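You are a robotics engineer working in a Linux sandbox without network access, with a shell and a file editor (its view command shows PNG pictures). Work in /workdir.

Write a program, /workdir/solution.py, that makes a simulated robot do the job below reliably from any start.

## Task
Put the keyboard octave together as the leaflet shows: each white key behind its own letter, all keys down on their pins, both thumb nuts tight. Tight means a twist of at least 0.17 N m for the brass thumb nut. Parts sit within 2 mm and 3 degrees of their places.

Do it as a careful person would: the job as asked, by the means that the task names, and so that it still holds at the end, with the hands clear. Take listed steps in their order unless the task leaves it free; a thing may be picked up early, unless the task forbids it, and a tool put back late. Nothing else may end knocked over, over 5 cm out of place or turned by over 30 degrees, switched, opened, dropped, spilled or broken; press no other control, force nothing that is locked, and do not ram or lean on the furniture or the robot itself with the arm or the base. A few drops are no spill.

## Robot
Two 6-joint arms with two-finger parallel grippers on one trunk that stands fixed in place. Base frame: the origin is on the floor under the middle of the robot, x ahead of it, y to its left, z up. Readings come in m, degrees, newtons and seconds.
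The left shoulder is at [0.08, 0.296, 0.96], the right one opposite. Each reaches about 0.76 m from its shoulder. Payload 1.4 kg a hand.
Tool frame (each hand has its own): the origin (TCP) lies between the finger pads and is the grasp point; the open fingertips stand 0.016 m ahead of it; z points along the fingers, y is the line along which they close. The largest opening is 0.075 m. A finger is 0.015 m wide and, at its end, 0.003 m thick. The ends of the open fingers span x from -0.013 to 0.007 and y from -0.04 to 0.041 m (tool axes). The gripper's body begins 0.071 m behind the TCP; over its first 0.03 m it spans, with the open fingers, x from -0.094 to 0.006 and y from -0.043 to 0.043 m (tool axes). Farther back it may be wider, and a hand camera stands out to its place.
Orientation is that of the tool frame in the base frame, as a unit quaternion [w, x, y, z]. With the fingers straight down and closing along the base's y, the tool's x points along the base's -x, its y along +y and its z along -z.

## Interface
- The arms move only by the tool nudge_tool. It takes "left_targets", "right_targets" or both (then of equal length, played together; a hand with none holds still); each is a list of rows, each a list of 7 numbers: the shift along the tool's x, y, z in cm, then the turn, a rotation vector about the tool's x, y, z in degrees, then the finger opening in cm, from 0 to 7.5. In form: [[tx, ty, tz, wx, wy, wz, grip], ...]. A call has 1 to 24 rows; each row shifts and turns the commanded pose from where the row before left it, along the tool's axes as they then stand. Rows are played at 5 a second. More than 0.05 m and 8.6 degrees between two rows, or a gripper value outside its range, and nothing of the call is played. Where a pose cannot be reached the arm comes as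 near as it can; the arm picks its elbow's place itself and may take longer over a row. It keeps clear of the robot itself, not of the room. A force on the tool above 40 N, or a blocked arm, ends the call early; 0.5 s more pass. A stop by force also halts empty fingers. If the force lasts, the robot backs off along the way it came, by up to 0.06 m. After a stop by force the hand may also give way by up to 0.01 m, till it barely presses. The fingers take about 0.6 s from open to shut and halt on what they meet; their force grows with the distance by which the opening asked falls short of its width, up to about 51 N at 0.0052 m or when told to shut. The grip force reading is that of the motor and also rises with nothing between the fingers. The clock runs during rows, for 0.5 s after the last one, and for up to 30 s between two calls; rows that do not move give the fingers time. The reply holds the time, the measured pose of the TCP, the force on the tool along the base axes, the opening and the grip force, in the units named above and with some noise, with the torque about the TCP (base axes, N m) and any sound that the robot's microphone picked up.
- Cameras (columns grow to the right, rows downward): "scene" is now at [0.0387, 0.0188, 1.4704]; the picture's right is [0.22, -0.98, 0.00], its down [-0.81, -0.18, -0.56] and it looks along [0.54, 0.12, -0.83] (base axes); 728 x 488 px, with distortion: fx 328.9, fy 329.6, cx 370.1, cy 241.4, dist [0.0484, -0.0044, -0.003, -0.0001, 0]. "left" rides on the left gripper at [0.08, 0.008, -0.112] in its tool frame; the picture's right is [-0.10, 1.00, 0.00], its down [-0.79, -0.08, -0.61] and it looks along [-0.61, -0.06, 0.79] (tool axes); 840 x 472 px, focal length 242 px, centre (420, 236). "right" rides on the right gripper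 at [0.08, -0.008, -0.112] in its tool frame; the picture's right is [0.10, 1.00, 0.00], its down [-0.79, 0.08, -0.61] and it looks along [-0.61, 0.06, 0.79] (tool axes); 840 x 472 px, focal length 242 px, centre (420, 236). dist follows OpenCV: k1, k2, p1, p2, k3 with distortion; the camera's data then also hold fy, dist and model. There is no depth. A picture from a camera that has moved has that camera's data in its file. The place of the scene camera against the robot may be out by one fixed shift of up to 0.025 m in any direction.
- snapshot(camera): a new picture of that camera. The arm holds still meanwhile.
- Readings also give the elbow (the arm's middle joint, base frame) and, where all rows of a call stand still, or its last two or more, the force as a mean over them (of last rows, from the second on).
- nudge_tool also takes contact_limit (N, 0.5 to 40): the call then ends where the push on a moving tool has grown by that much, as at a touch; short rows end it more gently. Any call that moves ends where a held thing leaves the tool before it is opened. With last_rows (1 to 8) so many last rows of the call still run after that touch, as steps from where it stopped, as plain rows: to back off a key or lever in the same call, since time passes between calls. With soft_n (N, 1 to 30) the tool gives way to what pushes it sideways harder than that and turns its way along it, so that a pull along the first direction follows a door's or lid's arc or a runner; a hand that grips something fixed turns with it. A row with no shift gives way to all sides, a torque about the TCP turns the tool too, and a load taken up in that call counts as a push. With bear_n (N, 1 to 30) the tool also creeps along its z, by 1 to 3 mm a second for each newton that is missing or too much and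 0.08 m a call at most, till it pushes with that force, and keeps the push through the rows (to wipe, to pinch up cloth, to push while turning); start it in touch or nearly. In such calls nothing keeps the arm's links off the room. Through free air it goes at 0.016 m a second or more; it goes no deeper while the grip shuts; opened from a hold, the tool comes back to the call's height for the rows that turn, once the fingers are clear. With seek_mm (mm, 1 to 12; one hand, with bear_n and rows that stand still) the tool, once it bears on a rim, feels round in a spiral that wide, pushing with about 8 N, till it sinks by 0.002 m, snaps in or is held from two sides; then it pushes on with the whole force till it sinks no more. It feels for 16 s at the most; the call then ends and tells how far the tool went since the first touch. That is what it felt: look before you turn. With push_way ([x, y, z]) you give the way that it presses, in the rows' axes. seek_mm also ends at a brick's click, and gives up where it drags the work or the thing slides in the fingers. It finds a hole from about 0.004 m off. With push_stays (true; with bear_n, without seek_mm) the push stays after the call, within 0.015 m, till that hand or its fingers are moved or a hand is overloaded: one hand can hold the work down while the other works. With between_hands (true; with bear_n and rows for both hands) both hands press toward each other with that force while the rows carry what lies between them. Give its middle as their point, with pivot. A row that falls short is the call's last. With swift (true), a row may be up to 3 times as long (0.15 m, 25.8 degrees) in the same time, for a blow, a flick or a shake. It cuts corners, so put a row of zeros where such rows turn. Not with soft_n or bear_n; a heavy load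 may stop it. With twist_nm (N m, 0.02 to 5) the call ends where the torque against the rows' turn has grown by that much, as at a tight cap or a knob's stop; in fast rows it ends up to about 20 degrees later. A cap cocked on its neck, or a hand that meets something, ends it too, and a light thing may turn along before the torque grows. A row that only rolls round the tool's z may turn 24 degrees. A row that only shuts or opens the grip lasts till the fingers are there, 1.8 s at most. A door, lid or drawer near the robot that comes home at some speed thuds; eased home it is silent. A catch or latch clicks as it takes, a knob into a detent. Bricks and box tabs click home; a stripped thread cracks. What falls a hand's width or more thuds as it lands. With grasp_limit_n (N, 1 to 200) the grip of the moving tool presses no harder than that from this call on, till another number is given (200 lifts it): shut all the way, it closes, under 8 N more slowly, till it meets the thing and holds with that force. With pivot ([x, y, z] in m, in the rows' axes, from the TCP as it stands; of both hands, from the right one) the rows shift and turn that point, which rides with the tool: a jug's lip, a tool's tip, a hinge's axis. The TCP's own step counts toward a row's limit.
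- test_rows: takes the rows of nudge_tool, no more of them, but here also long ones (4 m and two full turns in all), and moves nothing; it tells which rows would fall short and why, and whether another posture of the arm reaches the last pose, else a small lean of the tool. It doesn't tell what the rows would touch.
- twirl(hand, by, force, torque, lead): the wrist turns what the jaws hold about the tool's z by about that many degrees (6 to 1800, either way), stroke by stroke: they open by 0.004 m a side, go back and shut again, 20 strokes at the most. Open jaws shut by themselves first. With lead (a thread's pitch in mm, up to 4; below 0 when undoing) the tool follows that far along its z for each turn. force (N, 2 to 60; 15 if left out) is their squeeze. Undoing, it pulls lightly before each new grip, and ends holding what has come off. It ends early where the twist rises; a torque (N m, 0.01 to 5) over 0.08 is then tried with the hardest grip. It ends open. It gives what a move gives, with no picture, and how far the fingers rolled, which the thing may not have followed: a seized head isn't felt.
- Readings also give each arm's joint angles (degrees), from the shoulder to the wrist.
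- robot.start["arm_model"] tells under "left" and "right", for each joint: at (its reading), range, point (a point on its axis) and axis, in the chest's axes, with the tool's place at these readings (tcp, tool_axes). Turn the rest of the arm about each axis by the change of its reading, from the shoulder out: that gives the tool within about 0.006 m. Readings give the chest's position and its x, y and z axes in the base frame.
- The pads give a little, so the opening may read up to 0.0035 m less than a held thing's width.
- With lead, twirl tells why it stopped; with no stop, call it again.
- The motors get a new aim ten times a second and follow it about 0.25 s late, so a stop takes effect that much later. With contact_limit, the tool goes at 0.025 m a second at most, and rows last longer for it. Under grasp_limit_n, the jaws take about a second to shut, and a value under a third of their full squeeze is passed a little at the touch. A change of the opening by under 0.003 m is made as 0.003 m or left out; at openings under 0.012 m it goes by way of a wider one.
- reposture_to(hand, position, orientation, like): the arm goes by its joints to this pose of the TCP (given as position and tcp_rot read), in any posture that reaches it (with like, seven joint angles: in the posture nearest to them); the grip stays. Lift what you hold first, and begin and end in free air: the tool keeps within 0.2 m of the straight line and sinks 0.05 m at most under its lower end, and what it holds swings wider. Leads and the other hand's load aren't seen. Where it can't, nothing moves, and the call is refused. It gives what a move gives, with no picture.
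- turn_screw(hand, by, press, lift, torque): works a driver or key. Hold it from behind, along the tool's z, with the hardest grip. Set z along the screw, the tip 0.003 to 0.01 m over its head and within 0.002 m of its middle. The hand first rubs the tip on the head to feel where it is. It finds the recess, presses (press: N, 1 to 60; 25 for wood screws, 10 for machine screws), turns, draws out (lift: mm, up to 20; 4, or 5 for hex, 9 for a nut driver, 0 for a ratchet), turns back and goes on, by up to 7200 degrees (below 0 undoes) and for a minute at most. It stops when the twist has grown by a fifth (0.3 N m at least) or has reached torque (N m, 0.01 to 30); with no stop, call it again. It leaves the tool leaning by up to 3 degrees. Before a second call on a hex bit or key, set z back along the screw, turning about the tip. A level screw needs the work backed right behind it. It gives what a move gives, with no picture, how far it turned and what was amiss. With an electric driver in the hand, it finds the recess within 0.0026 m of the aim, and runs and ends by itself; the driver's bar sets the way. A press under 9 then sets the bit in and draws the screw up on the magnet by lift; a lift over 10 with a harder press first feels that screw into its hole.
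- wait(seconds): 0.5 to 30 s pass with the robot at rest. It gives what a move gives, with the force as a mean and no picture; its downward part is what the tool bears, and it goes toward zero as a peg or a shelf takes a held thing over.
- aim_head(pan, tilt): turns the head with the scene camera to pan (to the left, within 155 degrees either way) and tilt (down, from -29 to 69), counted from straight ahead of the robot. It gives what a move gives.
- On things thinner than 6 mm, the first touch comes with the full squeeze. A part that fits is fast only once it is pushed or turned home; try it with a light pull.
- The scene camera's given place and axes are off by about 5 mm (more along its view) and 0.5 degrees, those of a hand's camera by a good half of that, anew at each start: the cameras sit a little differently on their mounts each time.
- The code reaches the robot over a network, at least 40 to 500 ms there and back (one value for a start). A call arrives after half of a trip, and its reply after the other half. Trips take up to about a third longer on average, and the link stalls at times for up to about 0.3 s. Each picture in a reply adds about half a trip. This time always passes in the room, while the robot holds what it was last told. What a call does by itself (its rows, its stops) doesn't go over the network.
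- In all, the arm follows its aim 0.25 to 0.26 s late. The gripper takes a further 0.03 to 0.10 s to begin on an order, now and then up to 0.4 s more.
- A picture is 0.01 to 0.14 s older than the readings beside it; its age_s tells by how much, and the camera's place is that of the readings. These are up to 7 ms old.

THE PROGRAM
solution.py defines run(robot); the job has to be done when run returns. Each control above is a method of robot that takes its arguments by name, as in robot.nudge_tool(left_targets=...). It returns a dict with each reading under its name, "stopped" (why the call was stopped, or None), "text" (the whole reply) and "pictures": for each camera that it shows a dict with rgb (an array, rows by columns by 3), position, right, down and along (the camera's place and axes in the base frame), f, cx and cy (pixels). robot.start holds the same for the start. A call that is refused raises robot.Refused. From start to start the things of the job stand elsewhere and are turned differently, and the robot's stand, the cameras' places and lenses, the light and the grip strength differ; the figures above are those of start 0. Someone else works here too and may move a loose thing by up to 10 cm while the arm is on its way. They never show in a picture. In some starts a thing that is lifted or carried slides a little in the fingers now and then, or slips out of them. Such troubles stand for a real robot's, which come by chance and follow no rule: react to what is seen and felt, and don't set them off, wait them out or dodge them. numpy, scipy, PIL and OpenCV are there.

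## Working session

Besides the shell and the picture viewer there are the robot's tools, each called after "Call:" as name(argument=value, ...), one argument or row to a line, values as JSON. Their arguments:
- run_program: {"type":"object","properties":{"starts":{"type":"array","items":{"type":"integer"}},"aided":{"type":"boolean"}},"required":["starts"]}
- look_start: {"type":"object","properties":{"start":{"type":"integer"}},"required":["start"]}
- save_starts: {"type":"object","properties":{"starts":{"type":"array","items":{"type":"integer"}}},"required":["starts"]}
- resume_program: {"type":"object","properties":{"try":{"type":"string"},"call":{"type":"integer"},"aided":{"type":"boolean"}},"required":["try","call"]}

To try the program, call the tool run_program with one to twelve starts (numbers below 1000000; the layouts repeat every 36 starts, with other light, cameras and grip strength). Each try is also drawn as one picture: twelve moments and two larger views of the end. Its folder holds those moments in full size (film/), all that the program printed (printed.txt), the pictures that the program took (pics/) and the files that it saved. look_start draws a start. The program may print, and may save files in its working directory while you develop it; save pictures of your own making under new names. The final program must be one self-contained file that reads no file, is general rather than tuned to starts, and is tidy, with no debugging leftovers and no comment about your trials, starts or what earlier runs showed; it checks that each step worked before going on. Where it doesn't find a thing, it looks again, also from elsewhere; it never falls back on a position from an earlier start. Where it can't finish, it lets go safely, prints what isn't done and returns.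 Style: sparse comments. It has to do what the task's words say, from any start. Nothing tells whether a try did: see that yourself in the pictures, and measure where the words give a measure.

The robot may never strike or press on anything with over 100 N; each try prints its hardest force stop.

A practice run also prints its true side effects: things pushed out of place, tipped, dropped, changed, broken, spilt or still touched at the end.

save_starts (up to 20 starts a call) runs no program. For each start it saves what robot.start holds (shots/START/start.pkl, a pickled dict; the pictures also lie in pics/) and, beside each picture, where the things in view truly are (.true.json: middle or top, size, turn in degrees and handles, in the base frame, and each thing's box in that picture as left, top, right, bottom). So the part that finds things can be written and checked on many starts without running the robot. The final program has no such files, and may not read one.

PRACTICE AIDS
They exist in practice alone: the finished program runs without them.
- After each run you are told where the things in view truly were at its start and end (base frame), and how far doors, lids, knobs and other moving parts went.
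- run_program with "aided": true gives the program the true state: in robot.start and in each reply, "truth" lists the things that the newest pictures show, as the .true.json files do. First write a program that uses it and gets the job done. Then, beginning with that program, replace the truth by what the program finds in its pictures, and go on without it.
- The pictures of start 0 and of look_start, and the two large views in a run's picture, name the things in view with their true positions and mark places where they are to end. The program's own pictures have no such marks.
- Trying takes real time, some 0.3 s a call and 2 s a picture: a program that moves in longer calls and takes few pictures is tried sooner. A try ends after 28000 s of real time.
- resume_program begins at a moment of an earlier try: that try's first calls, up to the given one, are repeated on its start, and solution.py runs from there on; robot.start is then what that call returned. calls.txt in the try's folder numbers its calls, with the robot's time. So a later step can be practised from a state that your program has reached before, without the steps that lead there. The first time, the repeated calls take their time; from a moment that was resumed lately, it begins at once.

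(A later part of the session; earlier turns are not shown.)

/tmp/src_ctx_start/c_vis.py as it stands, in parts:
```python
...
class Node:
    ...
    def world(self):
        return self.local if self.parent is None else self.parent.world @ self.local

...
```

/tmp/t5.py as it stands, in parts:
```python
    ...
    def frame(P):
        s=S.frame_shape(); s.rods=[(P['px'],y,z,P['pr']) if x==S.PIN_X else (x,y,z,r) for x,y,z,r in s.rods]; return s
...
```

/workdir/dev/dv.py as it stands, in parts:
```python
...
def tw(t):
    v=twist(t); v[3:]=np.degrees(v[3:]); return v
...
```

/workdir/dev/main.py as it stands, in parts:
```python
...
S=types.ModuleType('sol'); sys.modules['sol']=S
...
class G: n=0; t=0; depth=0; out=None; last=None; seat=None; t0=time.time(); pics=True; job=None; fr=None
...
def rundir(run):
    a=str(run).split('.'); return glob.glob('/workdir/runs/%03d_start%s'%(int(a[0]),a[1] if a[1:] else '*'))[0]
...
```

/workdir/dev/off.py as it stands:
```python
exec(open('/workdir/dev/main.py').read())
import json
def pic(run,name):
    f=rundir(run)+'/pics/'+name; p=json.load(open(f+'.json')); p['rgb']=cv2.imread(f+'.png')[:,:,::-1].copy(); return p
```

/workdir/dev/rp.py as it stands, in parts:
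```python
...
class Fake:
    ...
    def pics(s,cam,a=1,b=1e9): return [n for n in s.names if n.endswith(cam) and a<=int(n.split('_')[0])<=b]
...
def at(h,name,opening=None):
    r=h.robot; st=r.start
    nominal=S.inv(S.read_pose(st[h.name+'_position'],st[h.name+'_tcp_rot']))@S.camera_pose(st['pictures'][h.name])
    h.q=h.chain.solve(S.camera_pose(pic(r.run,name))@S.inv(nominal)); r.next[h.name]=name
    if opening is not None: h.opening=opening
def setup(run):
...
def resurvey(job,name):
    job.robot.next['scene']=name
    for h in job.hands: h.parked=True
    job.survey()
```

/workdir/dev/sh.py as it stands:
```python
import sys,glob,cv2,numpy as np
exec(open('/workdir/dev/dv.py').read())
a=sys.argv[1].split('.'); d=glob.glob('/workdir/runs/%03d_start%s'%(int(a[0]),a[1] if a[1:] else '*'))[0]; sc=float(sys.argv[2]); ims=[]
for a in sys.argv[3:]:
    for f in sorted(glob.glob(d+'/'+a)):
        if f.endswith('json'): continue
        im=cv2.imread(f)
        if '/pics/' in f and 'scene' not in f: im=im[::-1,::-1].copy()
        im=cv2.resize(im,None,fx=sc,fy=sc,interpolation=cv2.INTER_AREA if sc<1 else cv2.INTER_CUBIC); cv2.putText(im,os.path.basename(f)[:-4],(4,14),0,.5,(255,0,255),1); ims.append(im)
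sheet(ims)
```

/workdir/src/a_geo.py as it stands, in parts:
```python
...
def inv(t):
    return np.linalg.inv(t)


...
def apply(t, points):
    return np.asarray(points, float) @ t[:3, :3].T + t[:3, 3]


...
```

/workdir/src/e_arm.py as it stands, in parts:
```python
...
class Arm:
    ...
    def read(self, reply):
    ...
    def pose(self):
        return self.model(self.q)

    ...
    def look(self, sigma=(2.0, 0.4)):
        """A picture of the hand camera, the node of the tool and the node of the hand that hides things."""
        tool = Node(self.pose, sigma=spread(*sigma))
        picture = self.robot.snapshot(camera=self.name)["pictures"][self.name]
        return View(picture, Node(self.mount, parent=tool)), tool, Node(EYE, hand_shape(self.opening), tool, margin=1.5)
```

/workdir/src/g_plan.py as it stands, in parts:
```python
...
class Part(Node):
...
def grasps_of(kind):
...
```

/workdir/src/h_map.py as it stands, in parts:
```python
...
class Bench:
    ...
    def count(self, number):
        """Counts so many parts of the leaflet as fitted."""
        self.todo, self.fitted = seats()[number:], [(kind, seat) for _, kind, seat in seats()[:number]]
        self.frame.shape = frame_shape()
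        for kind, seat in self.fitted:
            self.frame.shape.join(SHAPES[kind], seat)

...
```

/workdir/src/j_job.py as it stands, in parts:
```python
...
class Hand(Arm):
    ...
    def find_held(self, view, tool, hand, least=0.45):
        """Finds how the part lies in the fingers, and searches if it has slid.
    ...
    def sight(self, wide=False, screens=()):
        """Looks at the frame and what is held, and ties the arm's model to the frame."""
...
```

```bash
cd /workdir && cat src/g_plan.py
```

```text
# ---------------------------------------------------------------- planning

LEAN = 30
FLANKS = [(x, side * y, z) for x in range(-94, 7, 20) for side in (1, -1)
          for y, z in ((33, -58), (43, -71), (43, -101), (36, -130), (36, -160), (36, -190))]


class Part(Node):
    def __init__(self, kind, local, parent=None):
        super().__init__(local, SHAPES[kind], parent)
        self.kind, self.merit = kind, 0.0

    @property
    def middle(self):
        return apply(self.world, middle_of(self.kind))


def alike(kind):
    """The turns that leave a part of this kind as it was."""
    return np.array(LIKENESS.get(kind, [EYE]))


def body_points(kind):
    """Points on the underside of a part."""
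    low, high = (np.array([f(c, axis=0) for c in SHAPES[kind].corners]) for f in (np.min, np.max))
    return np.array([(x, y, 0.0) for a, b in zip(low, high) if a[2] < 5
                     for x in np.linspace(a[0], b[0], int((b[0] - a[0]) / 11) + 2)
                     for y in np.linspace(a[1], b[1], int((b[1] - a[1]) / 15) + 2)])


def hull_points(kind):
    """Points on all sides of a part."""
    return np.vstack([body_points(kind), np.vstack(SHAPES[kind].corners)])


def hand_points(arm, opening, rolled=False):
    """Points on the fingers, and a little outside the gripper's body and the camera. A rolled hand shows its flanks."""
    finger = [(6, 17), (6, 9), (6, 0), (6, -12), (6, -27), (7, -45), (-7.7, 13), (-15, 5), (-23, -4), (-34, -16), (-48, -32)]
    points = [(x, side * (opening / 2 + y), z) for x, z in finger for side in (1, -1)
              for y in (0, np.interp(z, [-42, -11.5, 17], [20, 7.7, 3]))]
    wide = 47 + opening / 4
    points += FLANKS if rolled else [(x, y, -54 + min(x + 50, 0) / 4) for x in np.linspace(-98, 15, 7) for y in np.linspace(-wide, wide, 7)]
    housing = [(x + 9 * (1 if arm.name == "right" else -1), y, z) for x in (-23, -8, 8, 23) for y in (-23, 0, 23) for z in (-26, 3)]
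    return np.vstack([points, apply(arm.mount, housing)])


def finger_pose(x, y, z, yaw, tilt):
    """The tool's pose that has the lowest corner of the fingers at this place."""
    return shift(x, y, z) @ grip_axes(yaw, tilt) @ shift(-6, 0, -17)


class Grasp:
    """A hold of a part: along is where the finger ends lie on it, and tip how high."""

    def __init__(self, along, tip, tilt, width, yaw=0, aside=0.0, final=False, cost=0.0):
        self.pose = finger_pose(along, aside, tip, yaw, tilt)
        self.tip, self.tilt, self.width, self.final = tip, tilt, width, final
        self.cost, self.seating = cost + ((tilt - 20) / 30) ** 2, 0.0


def tipped_grasps(kind):
    """Shallow holds across a tipped part. A nut is turned over about the line along which the fingers close."""
    name, out = base(kind), []
    half = TAILS[LETTERS.index(name)] / 2 if name in LETTERS else np.vstack(SHAPES[name].corners)[:, 1].max()
    low, high = {"black": (0, 27.8), "cheek": (0, 21.4), "rail": (0, 12), "nut": (4, 14)}.get(name, (0, 16))
    places = {"black": (-60, -30), "cheek": (-60, -35, -85), "rail": (0, -35, 35), "nut": (0,)}.get(name, (-55, -30, 0))
    for cost, x in enumerate(places):
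        waist = apply(RESTS[kind], [(x, y, z) for y in (-half, half) for z in (low, high)])
        (_, aside, middle), width, top = waist.mean(0), np.ptp(waist[:, 1]), waist[:, 2].max()
        for yaw, way in ((0, 1), (180, -1)):
            depth, final = (7.5, not cost) if name == "black" else (5, name != "nut")
            out += [Grasp(x - 4 * way, top - depth, tilt, width, yaw, aside, final, 0.5 * cost) for tilt in (5, 12, 20, 28)]
            out += [Grasp(x - 4 * way, top - 8, tilt, width, yaw, aside, cost=0.5 * cost) for tilt in (36, 42, 47, 51)]
    for yaw, tilt in [(yaw, tilt) for yaw in (90, -90) for tilt in (-35, 47) if name == "nut"]:
        corner = apply(shift(0, aside, max(middle, 8.5)) @ grip_axes(yaw, tilt), (5, 0, 5))
        out.append(Grasp(corner[0], corner[2], tilt, 23.5, yaw, corner[1], True, -((tilt - 20) / 30) ** 2))
    return out


def leaning(kind):
    """How a tipped part touches down against its next resting pose. It falls the rest of the way."""
    landed = RESTS.get(righted(kind), EYE) @ inv(RESTS[kind])
    lean = (8 if base(kind) == "nut" else LEAN) * np.sign(landed[1, 2])
    return grounded(SHAPES[kind], turn(x=lean) @ landed, 7.0 * (base(kind) in LETTERS))


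def grasps_of(kind):
    if kind in TIPPED:
        return tipped_grasps(kind)
    out = []
    for tilt in (5, 12, 20, 28, 36, 42, 47, 51):
        if kind in LETTERS:
            i = LETTERS.index(kind)
            tip = 10.0 if kind == "F" else 4.0
            out += [Grasp(x + tilt / 4, tip, tilt, TAILS[i], final=tilt < 45, cost=cost) for x, cost in ((-30, 0), (-46, 0.5))]
            out += [Grasp(x, 4, tilt, TAILS[i], yaw, cost=0.3) for x, yaw in ((-62, 0), (-45, 180), (-10, 180), (16, 180))]
            out += [Grasp(-113, 4, tilt, 22.5, 0, head_y(i), cost=0.3), Grasp(-95, 4, tilt, 22.5, 180, head_y(i), cost=0.3)]
        elif kind == "black":
            out += [Grasp(x, 17.5, tilt, 10.2, final=tilt < 45, cost=cost) for x, cost in ((-22, 0), (-38, 0.5))]
            out += [Grasp(x, 17.5, tilt, 10.2, yaw, cost=0.3) for x, yaw in ((-64, 0), (-18, 180), (-45, 180))]
            out += [Grasp(x, 22.5, tilt, 10.2, yaw, cost=1.5) for x, yaw in ((-40, 0), (-62, 0), (-30, 180))]
        elif kind == "cheek":
            out += [Grasp(x + 0.45 * tilt, 14, tilt, 26.8, final=tilt < 45, cost=cost) for x, cost in ((-46, 0), (-62, 0.6))]
            out += [Grasp(x, 9, tilt, 26.8, cost=cost) for x, cost in ((-75, 0.2), (-100, 0.5), (-122, 1.0))]
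        elif kind == "rail":
            out += [Grasp(x, 4, tilt, 17.8, final=tilt < 40, cost=cost) for x, cost in ((-55, 0), (-30, 0.3), (-78, 0.4), (0, 0.8))]
        else:
            out.append(Grasp(tilt / 8 - 6, 3.5, tilt, 23.5, final=tilt < 50))
    return out


def taking_grasps():
    """Holds of a black key by its tail, clear of the other hand at its front."""
    return [Grasp(x, 5, tilt, 12.5, yaw) for x, yaw in ((-3, 0), (9, 180)) for tilt in (5, 12, 20, 28)]


class Relief:
    """How high things stand on the table, on a grid."""
    CORNER, CELL, SIZE = np.array([100.0, -760.0]), 2.0, (450, 720)

    def __init__(self, things, clutter):
        self.heights = clutter.astype(np.float32)
        for thing in things:
            self.add(thing)
        self.grow()

    @classmethod
    def cells(cls, points):
        return (points[..., :2] - cls.CORNER) / cls.CELL

    @classmethod
    def patch(cls, points):
        mask = np.zeros(cls.SIZE, np.uint8)
        return cv2.fillConvexPoly(mask, cv2.convexHull(np.round(cls.cells(points)[:, ::-1]).astype(np.int32)), 1) > 0

    def add(self, thing):
        solids = list(thing.shape.corners)
        if thing.kind == "leaflet":
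            solids = [np.array([(x, y, (a + 12) * 1.73) for x in (a - 6, 240) for y in (-218, 218)]) for a in range(0, 150, 12)]
        if thing.kind == "frame":
            solids += [np.array([(x + dx, y, z) for dx in (-3, 3) for y in (-80, 80)])
                       for x, z in ((PIN_X, PIN_TOP), (1.7, GUIDE_TOP), (-46.4, GUIDE_TOP))]
            solids += [np.array([(STUD_X + dx, y + dy, STUD_TOP) for dx in (-6, 6) for dy in (-6, 6)]) for y in (STUD_Y, -STUD_Y)]
        for corners in solids:
            corners = apply(thing.world, corners)
            self.heights = np.maximum(self.heights, self.patch(corners) * np.float32(corners[:, 2].max() - TABLE))

    def grow(self):
        self.grown = [cv2.dilate(self.heights, cv2.getStructuringElement(cv2.MORPH_ELLIPSE, (n, n))) for n in (3, 9, 17)]

    @classmethod
    def sample(cls, layer, poses, points):
        """The layer's values under these points at each pose, and the points' heights."""
        world = points.astype(np.float32) @ poses[:, :3, :3].transpose(0, 2, 1).astype(np.float32) + poses[:, None, :3, 3]
        cells = np.clip(np.round(cls.cells(world)).astype(int), 0, np.array(cls.SIZE) - 1)
        return layer[cells[..., 0], cells[..., 1]], world[..., 2] - TABLE

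    def room(self, poses, points, margin=0):
        """The least height of the points above what stands under them, at each pose."""
        under, height = self.sample(self.grown[margin], poses, points)
        return (height - under).min(1)


def widen(mask, mm):
    size = 2 * int(mm / Relief.CELL) + 1
    return cv2.dilate(mask.astype(np.uint8), cv2.getStructuringElement(cv2.MORPH_ELLIPSE, (size, size))) > 0


def strain(arm, tools, opening, relief=None):
    """What it costs to bring the tool to each pose from above. It is infinite where that can't be done."""
    slack = np.minimum(arm.slack(tools), arm.slack(shift(z=40) @ tools))
    cost = np.where(slack > 7, 10 / np.maximum(slack, 1), np.inf)
    able = np.nonzero(slack > 7)[0]
    if relief is not None and len(able):
        points = hand_points(arm, opening)
        cost[able] += np.where(relief.room(tools[able], points) > 0, relief.room(tools[able], points, 1) <= 0, np.inf)
    return cost


class Planner:
    """Finds holds and resting places that lead a part of one kind to its seat."""

    def __init__(self, holds, kind, relief, ground, parking):
        self.holds, self.kind, self.relief, self.ground, self.parking = holds, kind, relief, ground, parking

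    def table(self, poses, relief):
        """Costs of each hold at each pose, and the likeness of the pose that it suits best. The seat has no relief."""
        options = poses[:, None] @ alike(self.kind)
        costs = np.full((len(self.holds),) + options.shape[:2], np.inf)
        for cost, (arm, grasp) in zip(costs, self.holds):
            if grasp.final or relief:
                tools = options.reshape(-1, 4, 4) @ grasp.pose
                seating = 0.0 if relief else grasp.seating + arm.stretch(tools)
                cost[:] = (grasp.cost + seating + strain(arm, tools, grasp.width + 10, relief)).reshape(cost.shape)
        return costs.min(2), options[np.arange(len(poses)), costs.argmin(2)]

    def spots(self):
        """Free resting places and their costs."""
        yaws = range(0, 360 // len(alike(self.kind)) - 14, 15)
        cells = np.argwhere(self.ground[::8, ::8] & (self.relief.grown[1][::8, ::8] == 0)) * 8 * Relief.CELL + Relief.CORNER
        poses = np.concatenate([np.tile(shift(z=TABLE) @ turn(z=yaw) @ shift(*-middle_of(self.kind)), (len(cells), 1, 1))
                                for yaw in yaws])
        poses[:, :2, 3] += np.tile(cells, (len(yaws), 1))
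        points = body_points(self.kind)
        poses = poses[Relief.sample(self.ground, poses, points)[0].all(1) & (self.relief.room(poses, points, 1) > -1)]
        costs = 0.7 * (self.relief.room(poses, points, 2) < -1)
        keep = np.random.default_rng(0).permutation(len(poses))[:2500 // len(alike(self.kind))]
        return poses[keep], costs[keep]

    def landings(self):
        """For each hold of a tipped part, what it costs to lay it on its next face, and the pose in which it does."""
        kind, arms = righted(self.kind), {arm for arm, _ in self.holds}
        onward = Planner([(arm, g) for arm in arms for g in grasps_of(kind) if g.final], kind, self.relief, self.ground, False)
        poses, extra = onward.spots()
        if not len(poses):
            raise Trouble("there is no room to turn a part over")
        extra = np.repeat(extra + np.minimum(onward.table(poses, self.relief)[0].min(0), 6), len(alike(kind)))
        poses = (poses[:, None] @ alike(kind)).reshape(-1, 4, 4) @ leaning(self.kind)
        costs = np.full((len(self.holds), len(poses)), np.inf)
        for cost, (arm, grasp) in zip(costs, self.holds):
            if grasp.final:
                tools = poses @ grasp.pose
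                under, height = Relief.sample(self.relief.grown[1], tools, hand_points(arm, grasp.width, True))
                free = (height > np.where(under > 0, under + 2, -5)).all(1)
                cost[free] = grasp.cost + extra[free] + strain(arm, tools[free], 0) + arm.stretch(tools[free])
        return costs.min(1), list(poses[costs.argmin(1)])

    def meetings(self):
        """The same for a black key, which is too narrow to be leant upright and goes from hand to hand in the air."""
        arms = {arm for arm, _ in self.holds}
        upright = np.array([shift(x, y, TABLE + 125) @ turn(z=yaw) @ turn(x=lean) @ shift(*-middle_of("black"))
                            for x in range(380, 561, 45) for y in range(-200, 201, 50) for yaw in range(0, 360, 15) for lean in (-15, 0, 15)])
        taking = {arm: np.min([strain(arm, upright @ g.pose, 0) + g.cost for g in taking_grasps()], 0) for arm in arms}
        poses, extra = upright @ inv(RESTS[self.kind]), self.relief.room(upright, body_points("black"), 2) < 120
        costs = np.full((len(self.holds), len(poses)), np.inf)
        for cost, (arm, grasp) in zip(costs, self.holds):
            if grasp.final:
                tools, (taker,) = poses @ grasp.pose, arms - {arm}
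                facing = tools[:, 1, 2] * np.sign(taker.chain.points[0, 1]) > 0.6
                giving = strain(arm, tools[facing], grasp.width, self.relief) + strain(arm, tools[facing] @ shift(z=-90), 0)
                cost[facing] = grasp.cost + giving + (taking[taker] + extra)[facing]
        return costs.min(1), list(poses[costs.argmin(1)])

    def routes(self, seat, stops):
        """For each hold the cost of the rest of the way, and where it sets the part down (None is the seat)."""
        if self.kind in TIPPED:
            cost, ends = self.meetings() if base(self.kind) == "black" else self.landings()
        else:
            cost, ends = self.table(seat[None], None)[0][:, 0], [None] * len(self.holds)
        if stops:
            poses, extra = self.spots()
            table, turned = self.table(poses, self.relief)
            for _ in range(stops if len(poses) else 0):
                onward = table + (table + cost[:, None]).min(0) + extra + 4
                for i, spot in enumerate(onward.argmin(1)):
                    if onward[i, spot] < cost[i] or self.parking:
                        cost[i], ends[i] = onward[i, spot], turned[i, spot]
        return cost, ends

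    def carry(self, start, seat, relief=None):
        """The first leg from start: cost, arm, grasp, the pose to take the part for and where to set it down."""
        first, turned = (t[:, 0] for t in self.table(start[None], relief or self.relief))
        best = (np.inf,)
        for stops in ((2,) if self.parking or self.kind in TIPPED else (0, 2)) if np.isfinite(first).any() else ():
            if best[0] > 7:
                cost, ends = self.routes(seat, stops)
                cost = cost + first + np.array([np.inf if self.parking and end is None else 0 for end in ends])
                i = cost.argmin()
                best = (cost[i], *self.holds[i], turned[i], ends[i])
        return best if np.isfinite(best[0]) else None

    def drag(self, start):
        """A way to draw a part nearer with a fingertip on its top: the arm and the tool's first and last pose."""
        solids, middle = SHAPES[self.kind].corners, middle_of(self.kind)
        half = 0 if base(self.kind) == "nut" else np.ptp(np.vstack(solids)[:, 0]) / 2 - 15
        points, options = body_points(self.kind), []
        for arm in {arm for arm, _ in self.holds}:
            for x in (-68, -12) if self.kind == "black" else {middle[0] - half, middle[0] + half}:
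                top = max((c for c in solids if c[:, 0].min() <= x <= c[:, 0].max()), key=lambda c: c[:, 2].max())
                spot = np.array([x, top[:, 1].mean(), top[:, 2].max()])
                first = apply(start, spot)
                radial = np.degrees(np.arctan2(*(first - arm.chain.points[0])[1::-1]))
                for way in radial + np.arange(-60, 61, 15):
                    poses = trail(start, spot, middle, -turn(z=way)[:3, 0] * 10, 15)
                    hits = np.cumsum(self.relief.room(poses, points) < -1)
                    for n in (5, 9, 14):
                        for tilt in (30, 40, 48, 54):
                            tools = np.array([finger_pose(*apply(p, spot), radial, tilt) for p in poses[:n + 1:n // 4]]
                                             + [finger_pose(*apply(poses[n], spot), radial, tilt)])
                            cost = strain(arm, tools, 0, self.relief).max() + tilt / 30 + n / 15 + hits[n] / 2
                            if np.isfinite(cost) and Relief.sample(self.ground, poses[n:n + 1], points)[0].mean() > 0.7:
                                options.append((cost, poses[n], arm, tools[0], tools[-1]))
        if not options:
            return None
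        after = self.table(np.array([option[1] for option in options]), self.relief)[0].min(0)
        return options[np.argmin(np.minimum(after, 9) + [option[0] for option in options])][2:]


def trail(start, spot, middle, step, count):
    """The poses of a part that is drawn along by one spot, and swings in behind it."""
    poses = [start]
    for _ in range(count):
        point = apply(poses[-1], spot)
        lever = (point - apply(poses[-1], middle)) * [1.6, 1.6, 0]
        swing = np.degrees(np.cross(lever, step)[2] / (lever @ lever + 400))
        poses.append(shift(*point + step) @ turn(z=swing) @ shift(*-point) @ poses[-1])
    return np.array(poses)


def seats():
    """Name, kind and pose on the frame of each part, in the leaflet's order."""
    out = [(f"key {k}", k, shift(PIN_X, y, FELT)) for k, y in zip(LETTERS, WHITE_Y)]
    out += [(f"black key {k} sharp", "black", shift(PIN_X, y, FELT)) for k, y in zip("CDFGA", BLACK_Y)]
    sides = (("left", STUD_Y), ("right", -STUD_Y))
    out += [(f"{side} cheek block", "cheek", shift(STUD_X, y, BOARD)) for side, y in sides]
    out += [("stop rail", "rail", shift(STUD_X, 0, CHEEK_TOP) @ turn(z=90))]
    return out + [(f"{side} thumb nut", "nut", shift(STUD_X, y, RAIL_TOP)) for side, y in sides]
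```

```bash
cd /workdir && cat src/h_map.py; cat dev/rp.py; cat /tmp/r52.py
```

```text
# ---------------------------------------------------------------- searching the whole table

WHITE = (0.92, -0.35, -0.23)
TINTS = {"black": (-0.29, -0.28, -0.26), "cheek": (0.01, 0.10, 0.03), "rail": (0.32, -0.08, 0.09),
         "nut": (0.05, -0.09, 0.47), "frame": (-0.18, 0.42, -0.34)}
TINT_NOISE = np.array([0.16, 0.04, 0.05])
HUES = dict(zip(LETTERS, (-7, 25, 72, 150, 204, 254, 286)))
PLAY = np.r_[0.3, 0.25, 0.15, np.radians([0.3, 0.1, 0.2])]
ON_TABLE = np.r_[6, 6, 0.01, 1e-4, 1e-4, np.radians(6)]


def stencil(kind):
    """A filter that adds up a thing's own colour and takes off the same colour round it, with its height."""
    solids, height = SHAPES[kind].corners, np.vstack(SHAPES[kind].corners)[:, 2].max() * 0.7
    if kind == "frame":
        solids, height = solids[1:4], FELT
    elif kind == "leaflet":
        solids, height = [plane(0, 24, -212, 212, 0, 4)], 0
    elif kind in LETTERS:
        solids = [np.minimum(corners, (-8, 99, 99)) for corners in solids]
    middle = middle_of(kind) * (kind != "leaflet")
    half = int(np.linalg.norm((np.vstack(solids) - middle)[:, :2], axis=1).max() / Relief.CELL) + 8
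    inside = np.zeros((2 * half + 1,) * 2, np.uint8)
    for corners in solids:
        cells = (corners - middle)[:, 1::-1] / Relief.CELL + half
        cv2.fillConvexPoly(inside, cv2.convexHull(np.round(cells * 16).astype(np.int32)), 1, shift=4)
    gap = cv2.distanceTransform(1 - inside, cv2.DIST_L2, 3)
    outside = (gap > 1.5) & (gap < 5.5)
    if kind == "leaflet":
        outside[half + 12:] = False
    return (inside / inside.sum() - outside / outside.sum()).astype(np.float32), middle, height


class Chart:
    """A picture laid flat on the table."""
    GRID = np.dstack([np.moveaxis(np.indices(Relief.SIZE), 0, -1) * Relief.CELL + Relief.CORNER, np.full(Relief.SIZE, TABLE)])

    def __init__(self, view, screens=()):
        self.view, self.screens = view, list(screens)
        self.tints = view.tints(plane(300, 700, -400, 400, TABLE, 10), screens).astype(np.float32)
        coarse = self.GRID[::3, ::3]
        shown = view.shows(coarse.reshape(-1, 3), screens).reshape(coarse.shape[:2])
        self.shown = np.repeat(np.repeat(shown, 3, 0), 3, 1)

    def flat(self, height=0.0):
        uv = self.view.pixels(self.GRID + height * UP).astype(np.float32)
        return cv2.remap(self.tints, uv, None, cv2.INTER_LINEAR) * self.shown[..., None]

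    def outlines(self, kind, yaws):
        """For each turn, how well the four edges of a bar's top show round each cell."""
        corners = np.vstack(SHAPES[kind].corners)
        half = np.ptp(corners, axis=0)[:2] / 2 / Relief.CELL
        tints = cv2.GaussianBlur(self.flat(corners[:, 2].max()) / np.float32([0.06, 0.03, 0.04]), (0, 0), 0.8)
        gx, gy = cv2.Sobel(tints, -1, 0, 1) / 8, cv2.Sobel(tints, -1, 1, 0) / 8
        xx, xy, yy, size = (gx * gx).sum(2), (gx * gy).sum(2), (gy * gy).sum(2), int(np.linalg.norm(half)) + 3
        for yaw in yaws:
            sides = []
            for k in (0, 1):
                c, s = turn(z=yaw + 90 * k)[:2, 0].tolist()
                power = c * c * xx + 2 * c * s * xy + s * s * yy
                edge = power / (power + 0.25) * (power / (xx + yy + 1e-6)) ** 2
                for sign in (1, -1):
                    ends = size + sign * half[k] * np.array([s, c]) + np.outer([-0.9, 0.9], [c, -s]) * half[1 - k]
                    line = cv2.polylines(np.zeros((2 * size + 1,) * 2, np.uint8), [np.int32(ends * 16)], False, 255, 1, cv2.LINE_AA, 4)
                    sides.append(cv2.filter2D(edge, -1, line / np.float32(line.sum())))
            yield np.sqrt(np.maximum(np.minimum(*sides[2:]) * (sides[0] + sides[1]) / 2, 0))

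    def hidden(self, thing, height):
        """The cells at which a thing hides what lies at this height."""
        eye = self.view.camera.world[:3, 3]
        rays = [apply(thing.world, corners) - eye for corners in thing.shape.corners]
        return np.any([Relief.patch(eye + ray * (TABLE + height - eye[2]) / ray[:, 2:]) for ray in rays], axis=0)

    def candidates(self, kind, count, odds):
        """The places that suit a thing of this kind best, as (value, pose). Bare wood needs its outline too."""
        kernel, middle, height = stencil(kind)
        tints, own = self.flat(height) / TINT_NOISE, TINTS.get(base(kind), WHITE) / TINT_NOISE
        share = tints @ own / (own @ own)
        aside = np.linalg.norm(tints - share[..., None] * own, axis=2) / (2 + 0.3 * np.linalg.norm(own))
        likeness = (np.clip(share, 0, 1) * np.exp(-0.5 * aside ** 2)).astype(np.float32)
        yaws = {"nut": [0], "nut/2": [0], "nut/1": range(0, 360, 45), "frame": range(-48, 49, 3), "leaflet": range(-24, 25, 2)}.get(
            kind, range(0, 360 // len(alike(kind)), 5))
        best, turns, half = np.zeros(Relief.SIZE, np.float32), np.zeros(Relief.SIZE), len(kernel) // 2
        outlines = self.outlines(kind, yaws) if base(kind) in ("cheek", "rail") else None
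        for yaw in yaws:
            value = cv2.filter2D(likeness, -1, cv2.warpAffine(kernel, cv2.getRotationMatrix2D((half, half), yaw, 1), kernel.shape))
            value = (value if outlines is None else 0.5 * value + 0.8 * next(outlines) ** 2) * odds
            turns[value > best], best = yaw, np.maximum(best, value)
        out = []
        while len(out) < count and best.max() > 0.12:
            cell = np.unravel_index(best.argmax(), best.shape)
            out.append((best[cell], pose(self.GRID[cell]) @ turn(z=turns[cell]) @ shift(*-middle)))
            near = np.vstack(SHAPES[kind].corners) * [1, 0.3, 1]
            best[widen(Relief.patch(apply(out[-1][1], near)), 12)] = 0
        return out

    def detect(self, kinds, count, odds, known, memory=()):
        """Up to count things that have one of these shapes and stand clear of the known ones, the surest first."""
        found, out = [], []
        for thing in known:
            odds = odds * ~footprint(thing, 4)
        options = [(value, kind, place) for kind in kinds for value, place in self.candidates(kind, count + 3, odds)]
        options += [(0.36, part.kind, part.world) for part in memory]
        for value, kind, place in sorted(options, key=lambda option: -option[0]):
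            if base(kinds[0]) == base(kinds[-1]) or not any(overlap(Part(kind, place), other) for other in found):
                for part in [Part(kind, place)] + [Part(kind, place @ reversal(kind))] * (base(kind) == "black"):
                    part.sigma = ON_TABLE
                    find(self.view, part, known, self.screens, [(6, 1), (3, 1), (0, 0), (0, 0), (0, 0), (3, 1.5)], 1)
                    shown = min(1.0, part.seen / (2 if base(kind) == "nut" else 8))
                    part.merit, part.sigma = value * part.score ** 2 * shown * (0.85 if kind in TIPPED else 1.0), None
                    found.append(part)
        for part in sorted(found, key=lambda item: -item.merit):
            if len(out) < count and part.merit > 0.08 and not any(overlap(part, other) for other in out + known):
                out.append(part)
        return out

    def front_edge(self, frame):
        """Where the table ends before the frame, along the frame's x."""
        xs = np.arange(-110.0, -420.0, -1.0)
        points = apply(frame.world, [[(x, y, 0) for y in range(-330, 331, 6)] for x in xs])
        colours = np.log(np.maximum(self.view.colours(self.view.pixels(points)), 0) + 6)
        steps = np.percentile(np.linalg.norm(colours[6:] - colours[:-6], axis=2), 35, axis=1)
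        first = np.argmax(steps > 0.16)
        return xs[3 + first + steps[first:first + 5].argmax()]

    def clutter(self, explained):
        """Where something else than the bare table shows."""
        tints = cv2.GaussianBlur(self.flat(), (0, 0), 1.5)
        odd = (np.linalg.norm(tints[..., 1:], axis=2) > 0.25) | (tints[..., 0] > 0.45)
        return widen(cv2.morphologyEx((odd & ~explained).astype(np.uint8), cv2.MORPH_OPEN, np.ones((4, 4))), 12)


def footprint(thing, margin=0):
    return widen(Relief.patch(apply(thing.world, np.vstack(thing.shape.corners))), margin)


def overlap(a, b):
    """Whether much of a lies on b's ground."""
    if b.kind == "leaflet" or np.linalg.norm(a.middle - b.middle) > 260:
        return False
    return Relief.sample(footprint(b), a.world[None], body_points(a.kind) * [1, 0.5, 1])[0].mean() > 0.4


def hue_misses(view, key, letters):
    """By how many degrees the hue of a white key's dot differs from the hue of each letter."""
    y = head_y(LETTERS.index(key.kind))
    spots = (plane(-4.5, 4.5, -4.5, 4.5, 16, 1.5) + (DOT_X, y, 0), plane(-92, -84, -5, 5, 16, 2) + (0, y, 0))
    dot, white = (view.colours(view.pixels(apply(key.world, s))).mean(0) + 1 for s in spots)
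    red, green, blue = dot / white
    return np.abs(wrap(np.degrees(np.arctan2(green - blue, red - green)) - np.array([HUES[k] for k in letters])))


def veneer(view, key):
    """How much whiter a key that lies on its side is along the edge where its top should be."""
    i, side = LETTERS.index(base(key.kind)), 2 - quarters(key.kind)
    line = [(x, head_y(i) + side * 11.27 if x < -78 else side * TAILS[i] / 2, 0) for x in range(-120, -12, 4)]
    top, bottom = (view.pixels(apply(key.world @ RESTS[key.kind] @ shift(z=z), line)) for z in (15.4, 0.6))
    colours = np.log(np.maximum(view.colours(top), 1) / np.maximum(view.colours(bottom), 1))
    return np.sum((colours[:, 2] - colours[:, 0])[view.inside(top)]) / len(line)


def other_ways(part):
    """The other ways in which a part may lie, where it was taken for this one."""
    centre = shift(*part.middle) @ turn(z=heading(part.world))
    return [Part(kind, centre @ turn(z=yaw) @ shift(*-middle_of(kind))) for kind in faces(base(part.kind))
            for yaw in range(0, 360 // len(alike(kind)) - 19, 45 if kind == "nut/1" else 180) if yaw or kind != part.kind]


def recognise(view, part, reach, screens):
    """The part as a near view shows it, and whether it lies on the face and the way round that was thought."""
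    found = []
    for size in (reach, 1.9 * reach):
        guesses = [Part(part.kind, part.local)]
        for seen in guesses:
            turning = (0.6 * size + 12 * (seen.kind == "nut/1")) * (len(alike(seen.kind)) < 3)
            seen.sigma = np.r_[8, 8, 0.3 * reach + 1, np.radians([0.4, 0.4, 8])]
            find(view, seen, [], screens, [(size, 1.25 * size / reach)] * 2 + [(0, 0)] * 3 + [(turning, max(turning / 7.5, 1.2))])
            first, value = seen is guesses[0], seen.score - 0.05 * (size > reach)
            if seen.kind in TIPPED:
                value += 0.05 * first - 0.12 - 0.01 * abs(seen.local[2, 3] - TABLE)
                if base(seen.kind) in LETTERS and quarters(seen.kind) != 2:
                    value += 0.5 * min(veneer(view, seen), 0)
            found.append((value, first, seen))
            if first and reach > 5 and (seen.score < 0.85 or seen.kind in TIPPED or seen.kind == "black"):
                guesses += other_ways(part)
        _, first, seen = max(found, key=lambda item: item[0])
        if seen.score > 0.8:
            break
    return seen, first and abs(wrap(heading(inv(part.local) @ seen.local))) < 30 + 180 * (len(alike(seen.kind)) > 2)


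def name_keys(view, keys, letters):
    """Gives the white keys those of these letters that suit their dots best."""
    misses = np.array([hue_misses(view, key, letters) for key in keys]).reshape(-1, len(letters))
    gains = (70 ** 2 - np.minimum(misses, 70) ** 2).T * [key.merit for key in keys]
    pairs = zip(*linear_sum_assignment(gains.T, maximize=True))
    return [Part(letters[j], keys[i].local) for i, j in pairs if misses[i, j] < 60]


class Bench:
    """What is known of the things on the table."""

    def __init__(self):
        self.frame = self.leaflet = self.table = self.ground = self.clutter = None
        self.todo, self.loose, self.doubts, self.head_fix = seats(), [], [], EYE
        self.fitted, self.memory, self.fallen = [], [], set()

    def things(self, without=None):
        return [thing for thing in self.loose + [self.frame, self.leaflet] if thing not in (without, None)]

    def relief(self, without=None, extra=()):
        return Relief(self.things(without) + list(extra), self.clutter)

    def missing(self):
        kinds = [kind for _, kind, _ in self.todo]
        for part in self.loose:
            kinds.remove(base(part.kind))
        return kinds

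    def count(self, number):
        """Counts so many parts of the leaflet as fitted."""
        self.todo, self.fitted = seats()[number:], [(kind, seat) for _, kind, seat in seats()[:number]]
        self.frame.shape = frame_shape()
        for kind, seat in self.fitted:
            self.frame.shape.join(SHAPES[kind], seat)

    def bodies(self):
        """The bare frame and the fitted parts, each free within its play."""
        return [Node(self.frame.world, SHAPES["frame"])] + [
            Node(self.frame.world @ seat, SHAPES[kind], sigma=PLAY) for kind, seat in self.fitted]

    def find_frame(self, chart):
        if not self.fitted:
            found = chart.detect(["frame"], 1, 1.0, [])
            if found:
                self.frame, self.frame.shape = found[0], frame_shape()
            return bool(found)
        last, self.frame.sigma = self.frame.local, ON_TABLE
        for reach, step, angle in ((4, 2, 0), (108, 4, 30)):
            self.frame.local = last
            find(chart.view, self.frame, [], chart.screens, [(reach, step)] * 2 + [(0, 0)] * 3 + [(angle, 3)])
            if self.frame.score > 0.6:
                break
        else:
            self.frame.local = last
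        self.frame.sigma = None
        return self.frame.score > 0.6

    def level(self, view, things):
        """Finds the height and the lean of the scene camera from things of known size."""
        given = inv(self.head_fix) @ view.camera.world
        head = Node(pose(given[:3, 3]), sigma=np.r_[0.01, 0.01, 20, np.radians([0.5, 0.5, 0.001])])
        head.local = self.head_fix @ head.prior
        view.camera = Node(inv(head.prior) @ given, parent=head)
        for thing in things:
            thing.prior, thing.sigma = thing.local, ON_TABLE * [5, 5, 1, 1, 1, 1]
        fit([(view, things, [])], (3, 2, 2, 1.5))
        for thing in things:
            thing.sigma = None
        self.head_fix, view.camera = head.local @ inv(head.prior), Node(view.camera.world)

    def find_table(self, chart):
        """The table as far as its front edge and the leaflet show it."""
        local = apply(inv(self.frame.world), Chart.GRID)
        self.table = local[..., 0] > chart.front_edge(self.frame)
        for value, place in chart.candidates("leaflet", 1, (local[..., 0] > 90) & (np.abs(local[..., 1]) < 400)):
            if value > 0.3:
                self.leaflet = Part("leaflet", place)
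                self.table &= chart.view.clear(Chart.GRID.reshape(-1, 3), [self.leaflet]).reshape(Relief.SIZE)

    def find_parts(self, chart):
        """Adds what the chart shows of the missing parts."""
        away = np.linalg.norm(Chart.GRID - self.frame.world[:3, 3], axis=2)
        odds = np.exp(-(away / 700) ** 4) * self.table * ~footprint(self.frame) * ~widen(chart.hidden(self.frame, 10), 4)
        for place in self.doubts:
            odds *= np.where(np.linalg.norm(Chart.GRID - place, axis=2) < 20, 0.5, 1)
        if self.clutter is not None:
            odds *= np.where(self.clutter > 0, 0.6, 1)
        missing = self.missing()
        memory = [part for part in self.memory if all(np.linalg.norm(part.middle - place) > 20 for place in self.doubts)]
        letters = [kind for kind in missing if kind in LETTERS]
        if letters:
            keys = chart.detect("CDE", len(letters), odds, self.things(), [part for part in memory if part.kind in letters])
            self.loose += [key for key in name_keys(chart.view, keys, letters) if key.kind not in self.fallen]
        for name in ("black", "rail", "cheek", "nut", *sorted(self.fallen.intersection(LETTERS))):
            kinds, count = faces(name) if name in self.fallen else [name], self.missing().count(name)
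            if count:
                self.loose += chart.detect(kinds, count, odds, self.things(), [part for part in memory if part.kind in kinds])

    def find_ground(self, chart):
        """Where other things stand, and where a part may be set down."""
        corners = np.vstack([apply(t.world, np.vstack(t.shape.corners)) for t in self.things(self.leaflet)])
        explained = widen(Relief.patch(corners), 24)
        ground = Relief.patch(np.vstack([corners, corners - 150 * self.frame.world[:3, 0]]))
        self.ground = ground & ~widen(~self.table, 4)
        self.clutter = (chart.clutter(explained | widen(~self.table, 10)) & ~self.ground) * 60.0
exec(open('/workdir/dev/off.py').read())
G.out=sys.stdout; os.makedirs('/tmp/rp',exist_ok=True); os.chdir('/tmp/rp')
class Fake:
    class Refused(Exception): pass
    def __init__(s,run):
        s.run=run; s.start=pickle.load(open('/workdir/shots/%s/start.pkl'%run.split('.')[1],'rb'))
        s.names=sorted((os.path.basename(f)[:-4] for f in glob.glob(rundir(run)+'/pics/*.png')),key=lambda n:int(n.split('_')[0]))
        s.next={}
    def pics(s,cam,a=1,b=1e9): return [n for n in s.names if n.endswith(cam) and a<=int(n.split('_')[0])<=b]
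    def snapshot(s,camera): return {'pictures':{camera:pic(s.run,s.next[camera])}}
    def aim_head(s,**k): pass
def at(h,name,opening=None):
    r=h.robot; st=r.start
    nominal=S.inv(S.read_pose(st[h.name+'_position'],st[h.name+'_tcp_rot']))@S.camera_pose(st['pictures'][h.name])
    h.q=h.chain.solve(S.camera_pose(pic(r.run,name))@S.inv(nominal)); r.next[h.name]=name
    if opening is not None: h.opening=opening
def setup(run):
    f='/tmp/rp/%s.pkl'%run
    if os.path.exists(f): return pickle.load(open(f,'rb'))
    r=Fake(run); job=S.Job(r)
    for h in job.hands: h.parked=True
    r.next['scene']=r.pics('scene')[0]; job.survey()
    for h in job.hands:
        it=iter(r.pics(h.name)[:6])
        h.swing=lambda *a,h=h,it=it: at(h,next(it),h.grip); h.park=lambda: None
        h.calibrate(); del h.swing,h.park; h.parked=True
    pickle.dump(job,open(f,'wb')); return job
def resurvey(job,name):
    job.robot.next['scene']=name
    for h in job.hands: h.parked=True
    job.survey()
exec(open('/workdir/dev/rp.py').read())
job=setup('36.52'); r=job.robot; print(r.pics('scene',1,540))
resurvey(job,r.pics('scene',1,540)[-1]); b=job.bench; b.count(8); h=job.hands[1]
seat=G.seat=b.frame.world@b.todo[0][2]
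at(h,'402_right',9.4); print(S.tw(h.pose), np.degrees(np.arccos(-h.pose[2,2])))
for g in S.grasps_of('black'):
    if g.final and g.tilt==42:
        h.fix=S.EYE; at(h,'402_right'); h.grasp=g; h.held=S.Part('black',S.inv(g.pose)); h.held.merit=1.0
        h.find_held(*h.look()); print(S.apply(g.pose,S.TIP),h.held.score,S.tw(g.pose@h.held.local))
        for n in r.pics('right',404,443):
            at(h,n); G.n=int(n[:3]); h.sight(wide=n[:3]=='404')
        break
```

```bash
cd /workdir && cat > /tmp/r52.py <<'E'
exec(open('/workdir/dev/rp.py').read())
job=setup('36.52'); r=job.robot
resurvey(job,r.pics('scene',1,540)[-1]); b=job.bench; b.count(8); h=job.hands[1]
seat=G.seat=b.frame.world@b.todo[0][2]
gs=[g for g in S.grasps_of('black') if g.final and g.tilt==42]
g=gs[1]
h.fix=S.EYE; at(h,'402_right',9.4); h.grasp=g; h.held=S.Part('black',S.inv(g.pose)); h.held.merit=1.0
h.find_held(*h.look()); print(S.apply(g.pose,S.TIP),h.held.score,S.tw(g.pose@h.held.local))
for n in r.pics('right',404,443):
    at(h,n); G.n=int(n[:3]); h.sight(wide=n[:3]=='404')
E
time python /tmp/r52.py 2>&1 | cut -c1-260 | tail -40; cat dev/main.py | head -120
```

```text
   0    0  survey= frame [452.51  83.43  -1.2 ] 0.81 A(627,253,0)0.00 B(434,368,6)0.00 F(448,258,-3)0.00 G(625,304,-4)0.00 D(624,409,6)0.00 E(404,439,0)0.00 black(412,-89,5)0.49 black(442,-175,0)0.44 black(480,-133,0)0.41 black(421,-213,4)0.40 black(490,-298,-
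[-38.    0.   17.5] 0.8637564745676543 [-0.2   0.1  -0.11 -0.05 -0.3  -0.07]
 404    0  sight= [ 1.07  0.82 39.19 -0.04 -0.45 -0.4 ] fr 0.87 held 0.74 [-0.2  -0.11 -0.3 ]
 406    0  sight= [ 1.93  1.06 27.5   0.06 -0.76  0.01] fr 0.87 held 0.73 [-0.2  -0.11 -0.3 ]
 411    0  sight= [ 1.29  0.48 18.31 -0.14 -0.46  0.06] fr 0.89 held 0.64 [-0.2  -0.11 -0.3 ]
 414    0  sight= [ 1.64  0.76  0.77 -0.03 -0.81  0.41] fr 0.86 held 0.58 [-0.2  -0.11 -0.3 ]
 423    0  sight= [ 1.93 -0.03  8.23  1.62 -4.95 -0.53] fr 0.87 held 0.84 [-0.2  -0.11 -0.3 ]
 431    0  sight= [ 0.9  -0.47 15.57  1.25 -5.56 -1.26] fr 0.90 held 0.76 [-0.2  -0.11 -0.3 ]
 439    0  sight= [ 0.39 -0.66 19.29  1.93 -6.03 -1.52] fr 0.88 held 0.81 [-0.2  -0.11 -0.3 ]
 443    0  sight= [ 1.29 -0.52 14.53  0.96 -7.16 -0.97] fr 0.88 held 0.88 [-0.2  -0.11 -0.3 ]
import sys,glob,types,pickle,time,os,traceback
os.environ['OMP_NUM_THREADS']='1'
sys.path.insert(0,'/workdir/dev')
S=types.ModuleType('sol'); sys.modules['sol']=S
for _f in sorted(glob.glob('/workdir/src/*.py')): exec(compile(open(_f).read(),_f,'exec'),S.__dict__)
import numpy as np, cv2
from lib0 import Log
np.set_printoptions(suppress=True,linewidth=220,precision=2)
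_src=open('/workdir/dev/dv.py').read(); exec(_src[_src.index('def tw('):_src.index('def sheet(')],S.__dict__); tw=S.tw
class G: n=0; t=0; depth=0; out=None; last=None; seat=None; t0=time.time(); pics=True; job=None; fr=None
def say(*a):
    if G.out is None: G.out=open('trace.txt','a')
    print('%4d %4.0f'%(G.n,G.t),' '*G.depth,*a,file=G.out,flush=True)
class L2(Log):
    def put(s,name,kw,r):
        Log.put(s,name,kw,r); G.n+=name!='start'; G.t=r.get('t',G.t)
        if r.get('stopped'): say('STOPPED',r['stopped'])
        for line in r.get('text','').splitlines():
            if any(w in line.lower() for w in ('sound','heard','out of reach')): say('TEXT',line[:200])
_fit=S.fit
def fit(scenes,*a):
    G.last=scenes[0]
    if len(scenes[0][1])>1 or getattr(scenes[0][1][0],'shape',None) is S.SHAPES['frame']: G.fr=scenes[0]
    return _fit(scenes,*a)
S.fit=fit
def overlay(tag):
    if G.pics and G.last:
        sc=G.last
        if tag.startswith('sight') and G.fr is not sc and G.fr[0] is sc[0]: sc=(sc[0],list(G.fr[1])+list(sc[1])[:len(sc[1])==1 and hasattr(sc[1][0],'kind')],sc[2][:1])
        e=S.Edges(*sc); e.search(1.5)
        if len(e.uv)>3: cv2.imwrite('d%04d_%s.jpg'%(G.n,tag),S.draw(e,2,flip=G.last[0].size[0]>800),[1,88])
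def wrapm(cls,name,before=None,after=None,pic=False):
    f=getattr(cls,name)
    def g(self,*a,**k):
        if before: say(name,before(self,*a,**k))
        G.depth+=1; n=G.n
        try: r=f(self,*a,**k)
        except Exception as e:
            G.depth-=1; say(name,'RAISED',repr(e))
            if pic: overlay(name+'X')
            raise
        G.depth-=1
        if after:
            x=after(self,r,*a,**k)
            if x is not None: say(name+'=',x)
        if pic: overlay(name)
        return r
    setattr(cls,name,g)
def rel(h): return '' if h.held is None or G.seat is None else '%s'%tw(S.inv(G.seat)@h.pose@h.held.local)
def P(p): return '%s(%d,%d,%d)%.2f'%(p.kind,*p.middle[:2],S.heading(p.world),p.merit)
def setseat(h,seat): G.seat=seat; return h.held.kind
def setfix(h,*a): G.fix=h.fix; return ''
H,J=S.Hand,S.Job
wrapm(J,'survey',None,lambda j,r:'frame %s %.2f '%(tw(j.bench.frame.world)[[0,1,5]],j.bench.frame.score)+' '.join(map(P,j.bench.loose))+' missing %s'%j.bench.missing())
wrapm(J,'carry',lambda j,part,leg,seat:'%s %s cost %.1f tilt %d at %s -> %s'%(P(part),leg[1].name,leg[0],leg[2].tilt,S.apply(leg[2].pose,S.TIP).round(),None if leg[4] is None else tw(leg[4])[[0,1,5]].round()),lambda j,r,*a:'%s real %.0f'%(r,time.time()-G.t0))
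wrapm(H,'calibrate',None,lambda h,r:'%s off %s base %s'%(h.name,h.offsets,tw(h.base)))
wrapm(H,'locate',None,lambda h,r,part,reach:'%.2f/%d fix %s yaw %.1f'%(G.last[1][0].score,G.last[1][0].seen,h.fix[:3,3],S.heading(part.world)),True)
wrapm(H,'pick',None,lambda h,r,*a:r and 'open %.1f score %.2f in hand %s'%(h.opening,h.held.score,tw(h.grasp.pose@h.held.local)),True)
wrapm(H,'thread',setseat)
wrapm(H,'seat',lambda h,*s:'')
wrapm(H,'sight',None,lambda h,r,*a,**k:'%s fr %.2f'%(rel(h),h.bench.frame.score)+('' if h.held is None else ' held %.2f %s'%(h.held.score,tw(h.grasp.pose@h.held.local)[[0,2,4]])),True)
for m in("dip","lower"): wrapm(S.Arm,m,None,lambda h,r,*a,**k:'%s %s'%(r,rel(h)) if h.held is not None else None)
wrapm(H,'inspect',None,lambda h,r,*a:'%s %.2f'%(tw(r),G.last[1][0].score),True)
for m in('press','drag','pull_frame','set_down'): wrapm(H,m,lambda h,*a:h.name)
wrapm(S.Arm,'haul',lambda h,g:'open %.1f'%h.opening,lambda h,r,g:tw(S.inv(g)@h.pose))
def save(job):
    r=job.robot
    for o in [job]+job.hands: o.robot=None
    keep=[h.reply for h in job.hands]
    for h in job.hands: h.reply={k:v for k,v in h.reply.items() if k!='pictures'}
    pickle.dump((job,G.n),open('ck%04d.pkl'%G.n,'wb'))
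    for o in [job]+job.hands: o.robot=r
    say('checkpoint',G.n,len(job.bench.todo))
def restore(robot,path):
    job,G.n=pickle.load(open(path,'rb')); r=L2(robot)
    for o in [job]+job.hands: o.robot=r
    return job
_p=J.persist
def persist(self,*a): _p(self,*a); save(self)
J.persist=persist
def guarded(f):
    try: f()
    except Exception as e: say(traceback.format_exc()); print('ENDED',repr(e))
def reshape(job):
    b=job.bench; b.frame.shape=S.frame_shape()
    for k,s in b.fitted: b.frame.shape.join(S.SHAPES[k],s)
    for p in b.loose: p.shape=S.SHAPES[p.kind]
    return job
_c=S.Arm.call
def call(self,*a,**k):
    if G.n>G.limit: raise SystemError('call limit')
    return _c(self,*a,**k)
S.Arm.call=call; G.limit=1e9
def record(name):
    f=getattr(H,name)
    def g(self,*a,**k):
        try: return f(self,*a,**k)
        finally:
            b=self.bench
            pickle.dump(dict(n=G.n,what=name,tool=self.pose,mount=self.mount,open=self.opening,frame=b.frame.world,fitted=list(b.fitted),loose=[(q.kind,q.world) for q in b.loose],
                held=None if self.held is None else (self.held.kind,self.held.local),grasp=self.grasp and self.grasp.pose,width=self.grasp and self.grasp.width,hand=self.name,seat=G.seat,score=(b.frame.score,self.held and self.held.score)),open('views.pkl','ab'))
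    setattr(H,name,g)
for _n in('sight','locate','pick'): record(_n)
def views(run,base=0):
    from lib0 import load
    d=rundir(run); L=load(d); f=open(d+'/views.pkl','rb'); out=[]
    while 1:
        try: o=pickle.load(f)
        except EOFError: return out
        ps=list(L[o['n']-base][2]['pictures'].values()) if o['n']-base<len(L) else []
        if ps and ps[0]['file']: o['p']=ps[0]; out.append(o)
def scene_of(o):
    tool=S.Node(o['tool']); v=S.View(dict(o['p'],rgb=cv2.imread(o['p']['file'])[:,:,::-1].copy()),S.Node(o['mount'],parent=tool))
    fr=S.Part('frame',o['frame']); fr.shape=S.frame_shape()
    for k,s in o['fitted']: fr.shape.join(S.SHAPES[k],s)
    return v,tool,S.Node(S.EYE,S.hand_shape(o['open']),tool,margin=1.5),fr
wrapm(H,'work_down',lambda h,p,*a:'%.1f'%(S.inv(G.seat)@p)[2,3],lambda h,r,*a:r)
wrapm(H,'tighten',lambda h,seat,g,a,b:'%s tilt %d %d..%d'%(h.name,g.tilt,a,b),lambda h,r,*a:'real %.0f'%(time.time()-G.t0))
wrapm(H,'wrench',None,lambda h,r,place,last,idle:'%.2f idle %.2f at %.0f'%(r,idle,S.heading(S.inv(place)@h.pose@S.inv(h.grasp.pose))))
wrapm(H,'stroke',None,lambda h,r,place,a,b,*x,**k:'%s tq %.2f open %.1f'%(tw(S.inv(place@S.turn(z=b))@h.pose@S.inv(h.grasp.pose)),h.twist_at(place),h.opening))
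real	0m32.139s
user	0m31.460s
sys	0m0.710s
```

```bash
cd /workdir && d=$(python - <<'E'
exec(open('/workdir/dev/off.py').read())
print(rundir('36.57'))
E
) && echo $d && ls $d/pics | grep png | awk -F_ '$1>=60 && $1<=175' | sort -n | tr '\n' ' '; cat $d/printed.txt | head -20; sed -n 60,125p $d/calls.txt | cut -c1-170
```

```text
/workdir/runs/036_start57
060_right.png 074_left.png 077_left.png 082_left.png 085_left.png 091_left.png 100_scene.png 104_left.png 106_left.png 110_left.png 113_left.png 122_left.png 131_scene.png 135_left.png 137_left.png 143_left.png 145_left.png 153_left.png 155_left.png Looking again: something lies where the cheek block was to go.
Looking again: something lies where the cheek block was to go.
Stopped because a step doesn't come to an end. Not done: stop rail, left thumb nut, right thumb nut.
60 161.5 s nudge_tool
61 161.7 s snapshot
62 164.1 s nudge_tool
63 165.1 s nudge_tool
64 166.5 s nudge_tool
65 168.6 s nudge_tool
66 168.7 s snapshot
67 174.3 s nudge_tool
68 174.4 s snapshot
69 176.7 s nudge_tool
70 178.9 s nudge_tool
71 182.1 s nudge_tool
72 187.2 s nudge_tool
73 187.3 s snapshot
74 189.6 s nudge_tool
75 191.6 s nudge_tool
76 192.6 s nudge_tool
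77 194.1 s nudge_tool
78 196.3 s nudge_tool
79 200.3 s nudge_tool
80 204.2 s nudge_tool
81 204.3 s snapshot
82 225.9 s nudge_tool
83 229.1 s nudge_tool
84 229.3 s snapshot
85 231.4 s nudge_tool
86 231.6 s snapshot
87 234.0 s nudge_tool
88 235.4 s nudge_tool
89 237.4 s nudge_tool
90 237.5 s snapshot
91 242.6 s nudge_tool
92 242.7 s snapshot
93 245.0 s nudge_tool
94 246.2 s nudge_tool
95 247.4 s nudge_tool
96 248.7 s nudge_tool
97 250.9 s nudge_tool
98 254.1 s nudge_tool
99 258.8 s nudge_tool
100 258.9 s snapshot
101 261.0 s nudge_tool
102 263.0 s nudge_tool
103 264.1 s nudge_tool
104 265.5 s nudge_tool
105 267.7 s nudge_tool
106 271.7 s nudge_tool
107 275.5 s nudge_tool
108 275.8 s snapshot
109 299.9 s nudge_tool
110 303.1 s nudge_tool
111 303.3 s snapshot
112 305.4 s nudge_tool
113 305.5 s snapshot
114 307.7 s nudge_tool
115 308.7 s nudge_tool
116 309.7 s nudge_tool
117 311.1 s nudge_tool
118 313.2 s nudge_tool
119 313.3 s snapshot
120 315.5 s nudge_tool
121 315.6 s snapshot
122 317.8 s nudge_tool
123 320.0 s nudge_tool
124 321.0 s nudge_tool
125 322.4 s nudge_tool
```

```bash
cd /workdir && python dev/sh.py 36.57 0.75 'pics/100_s*' 'pics/110_l*' 'pics/113_l*' 'pics/122_l*' 'pics/131_s*' 'pics/145_l*'
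```

```text
(no output)
```

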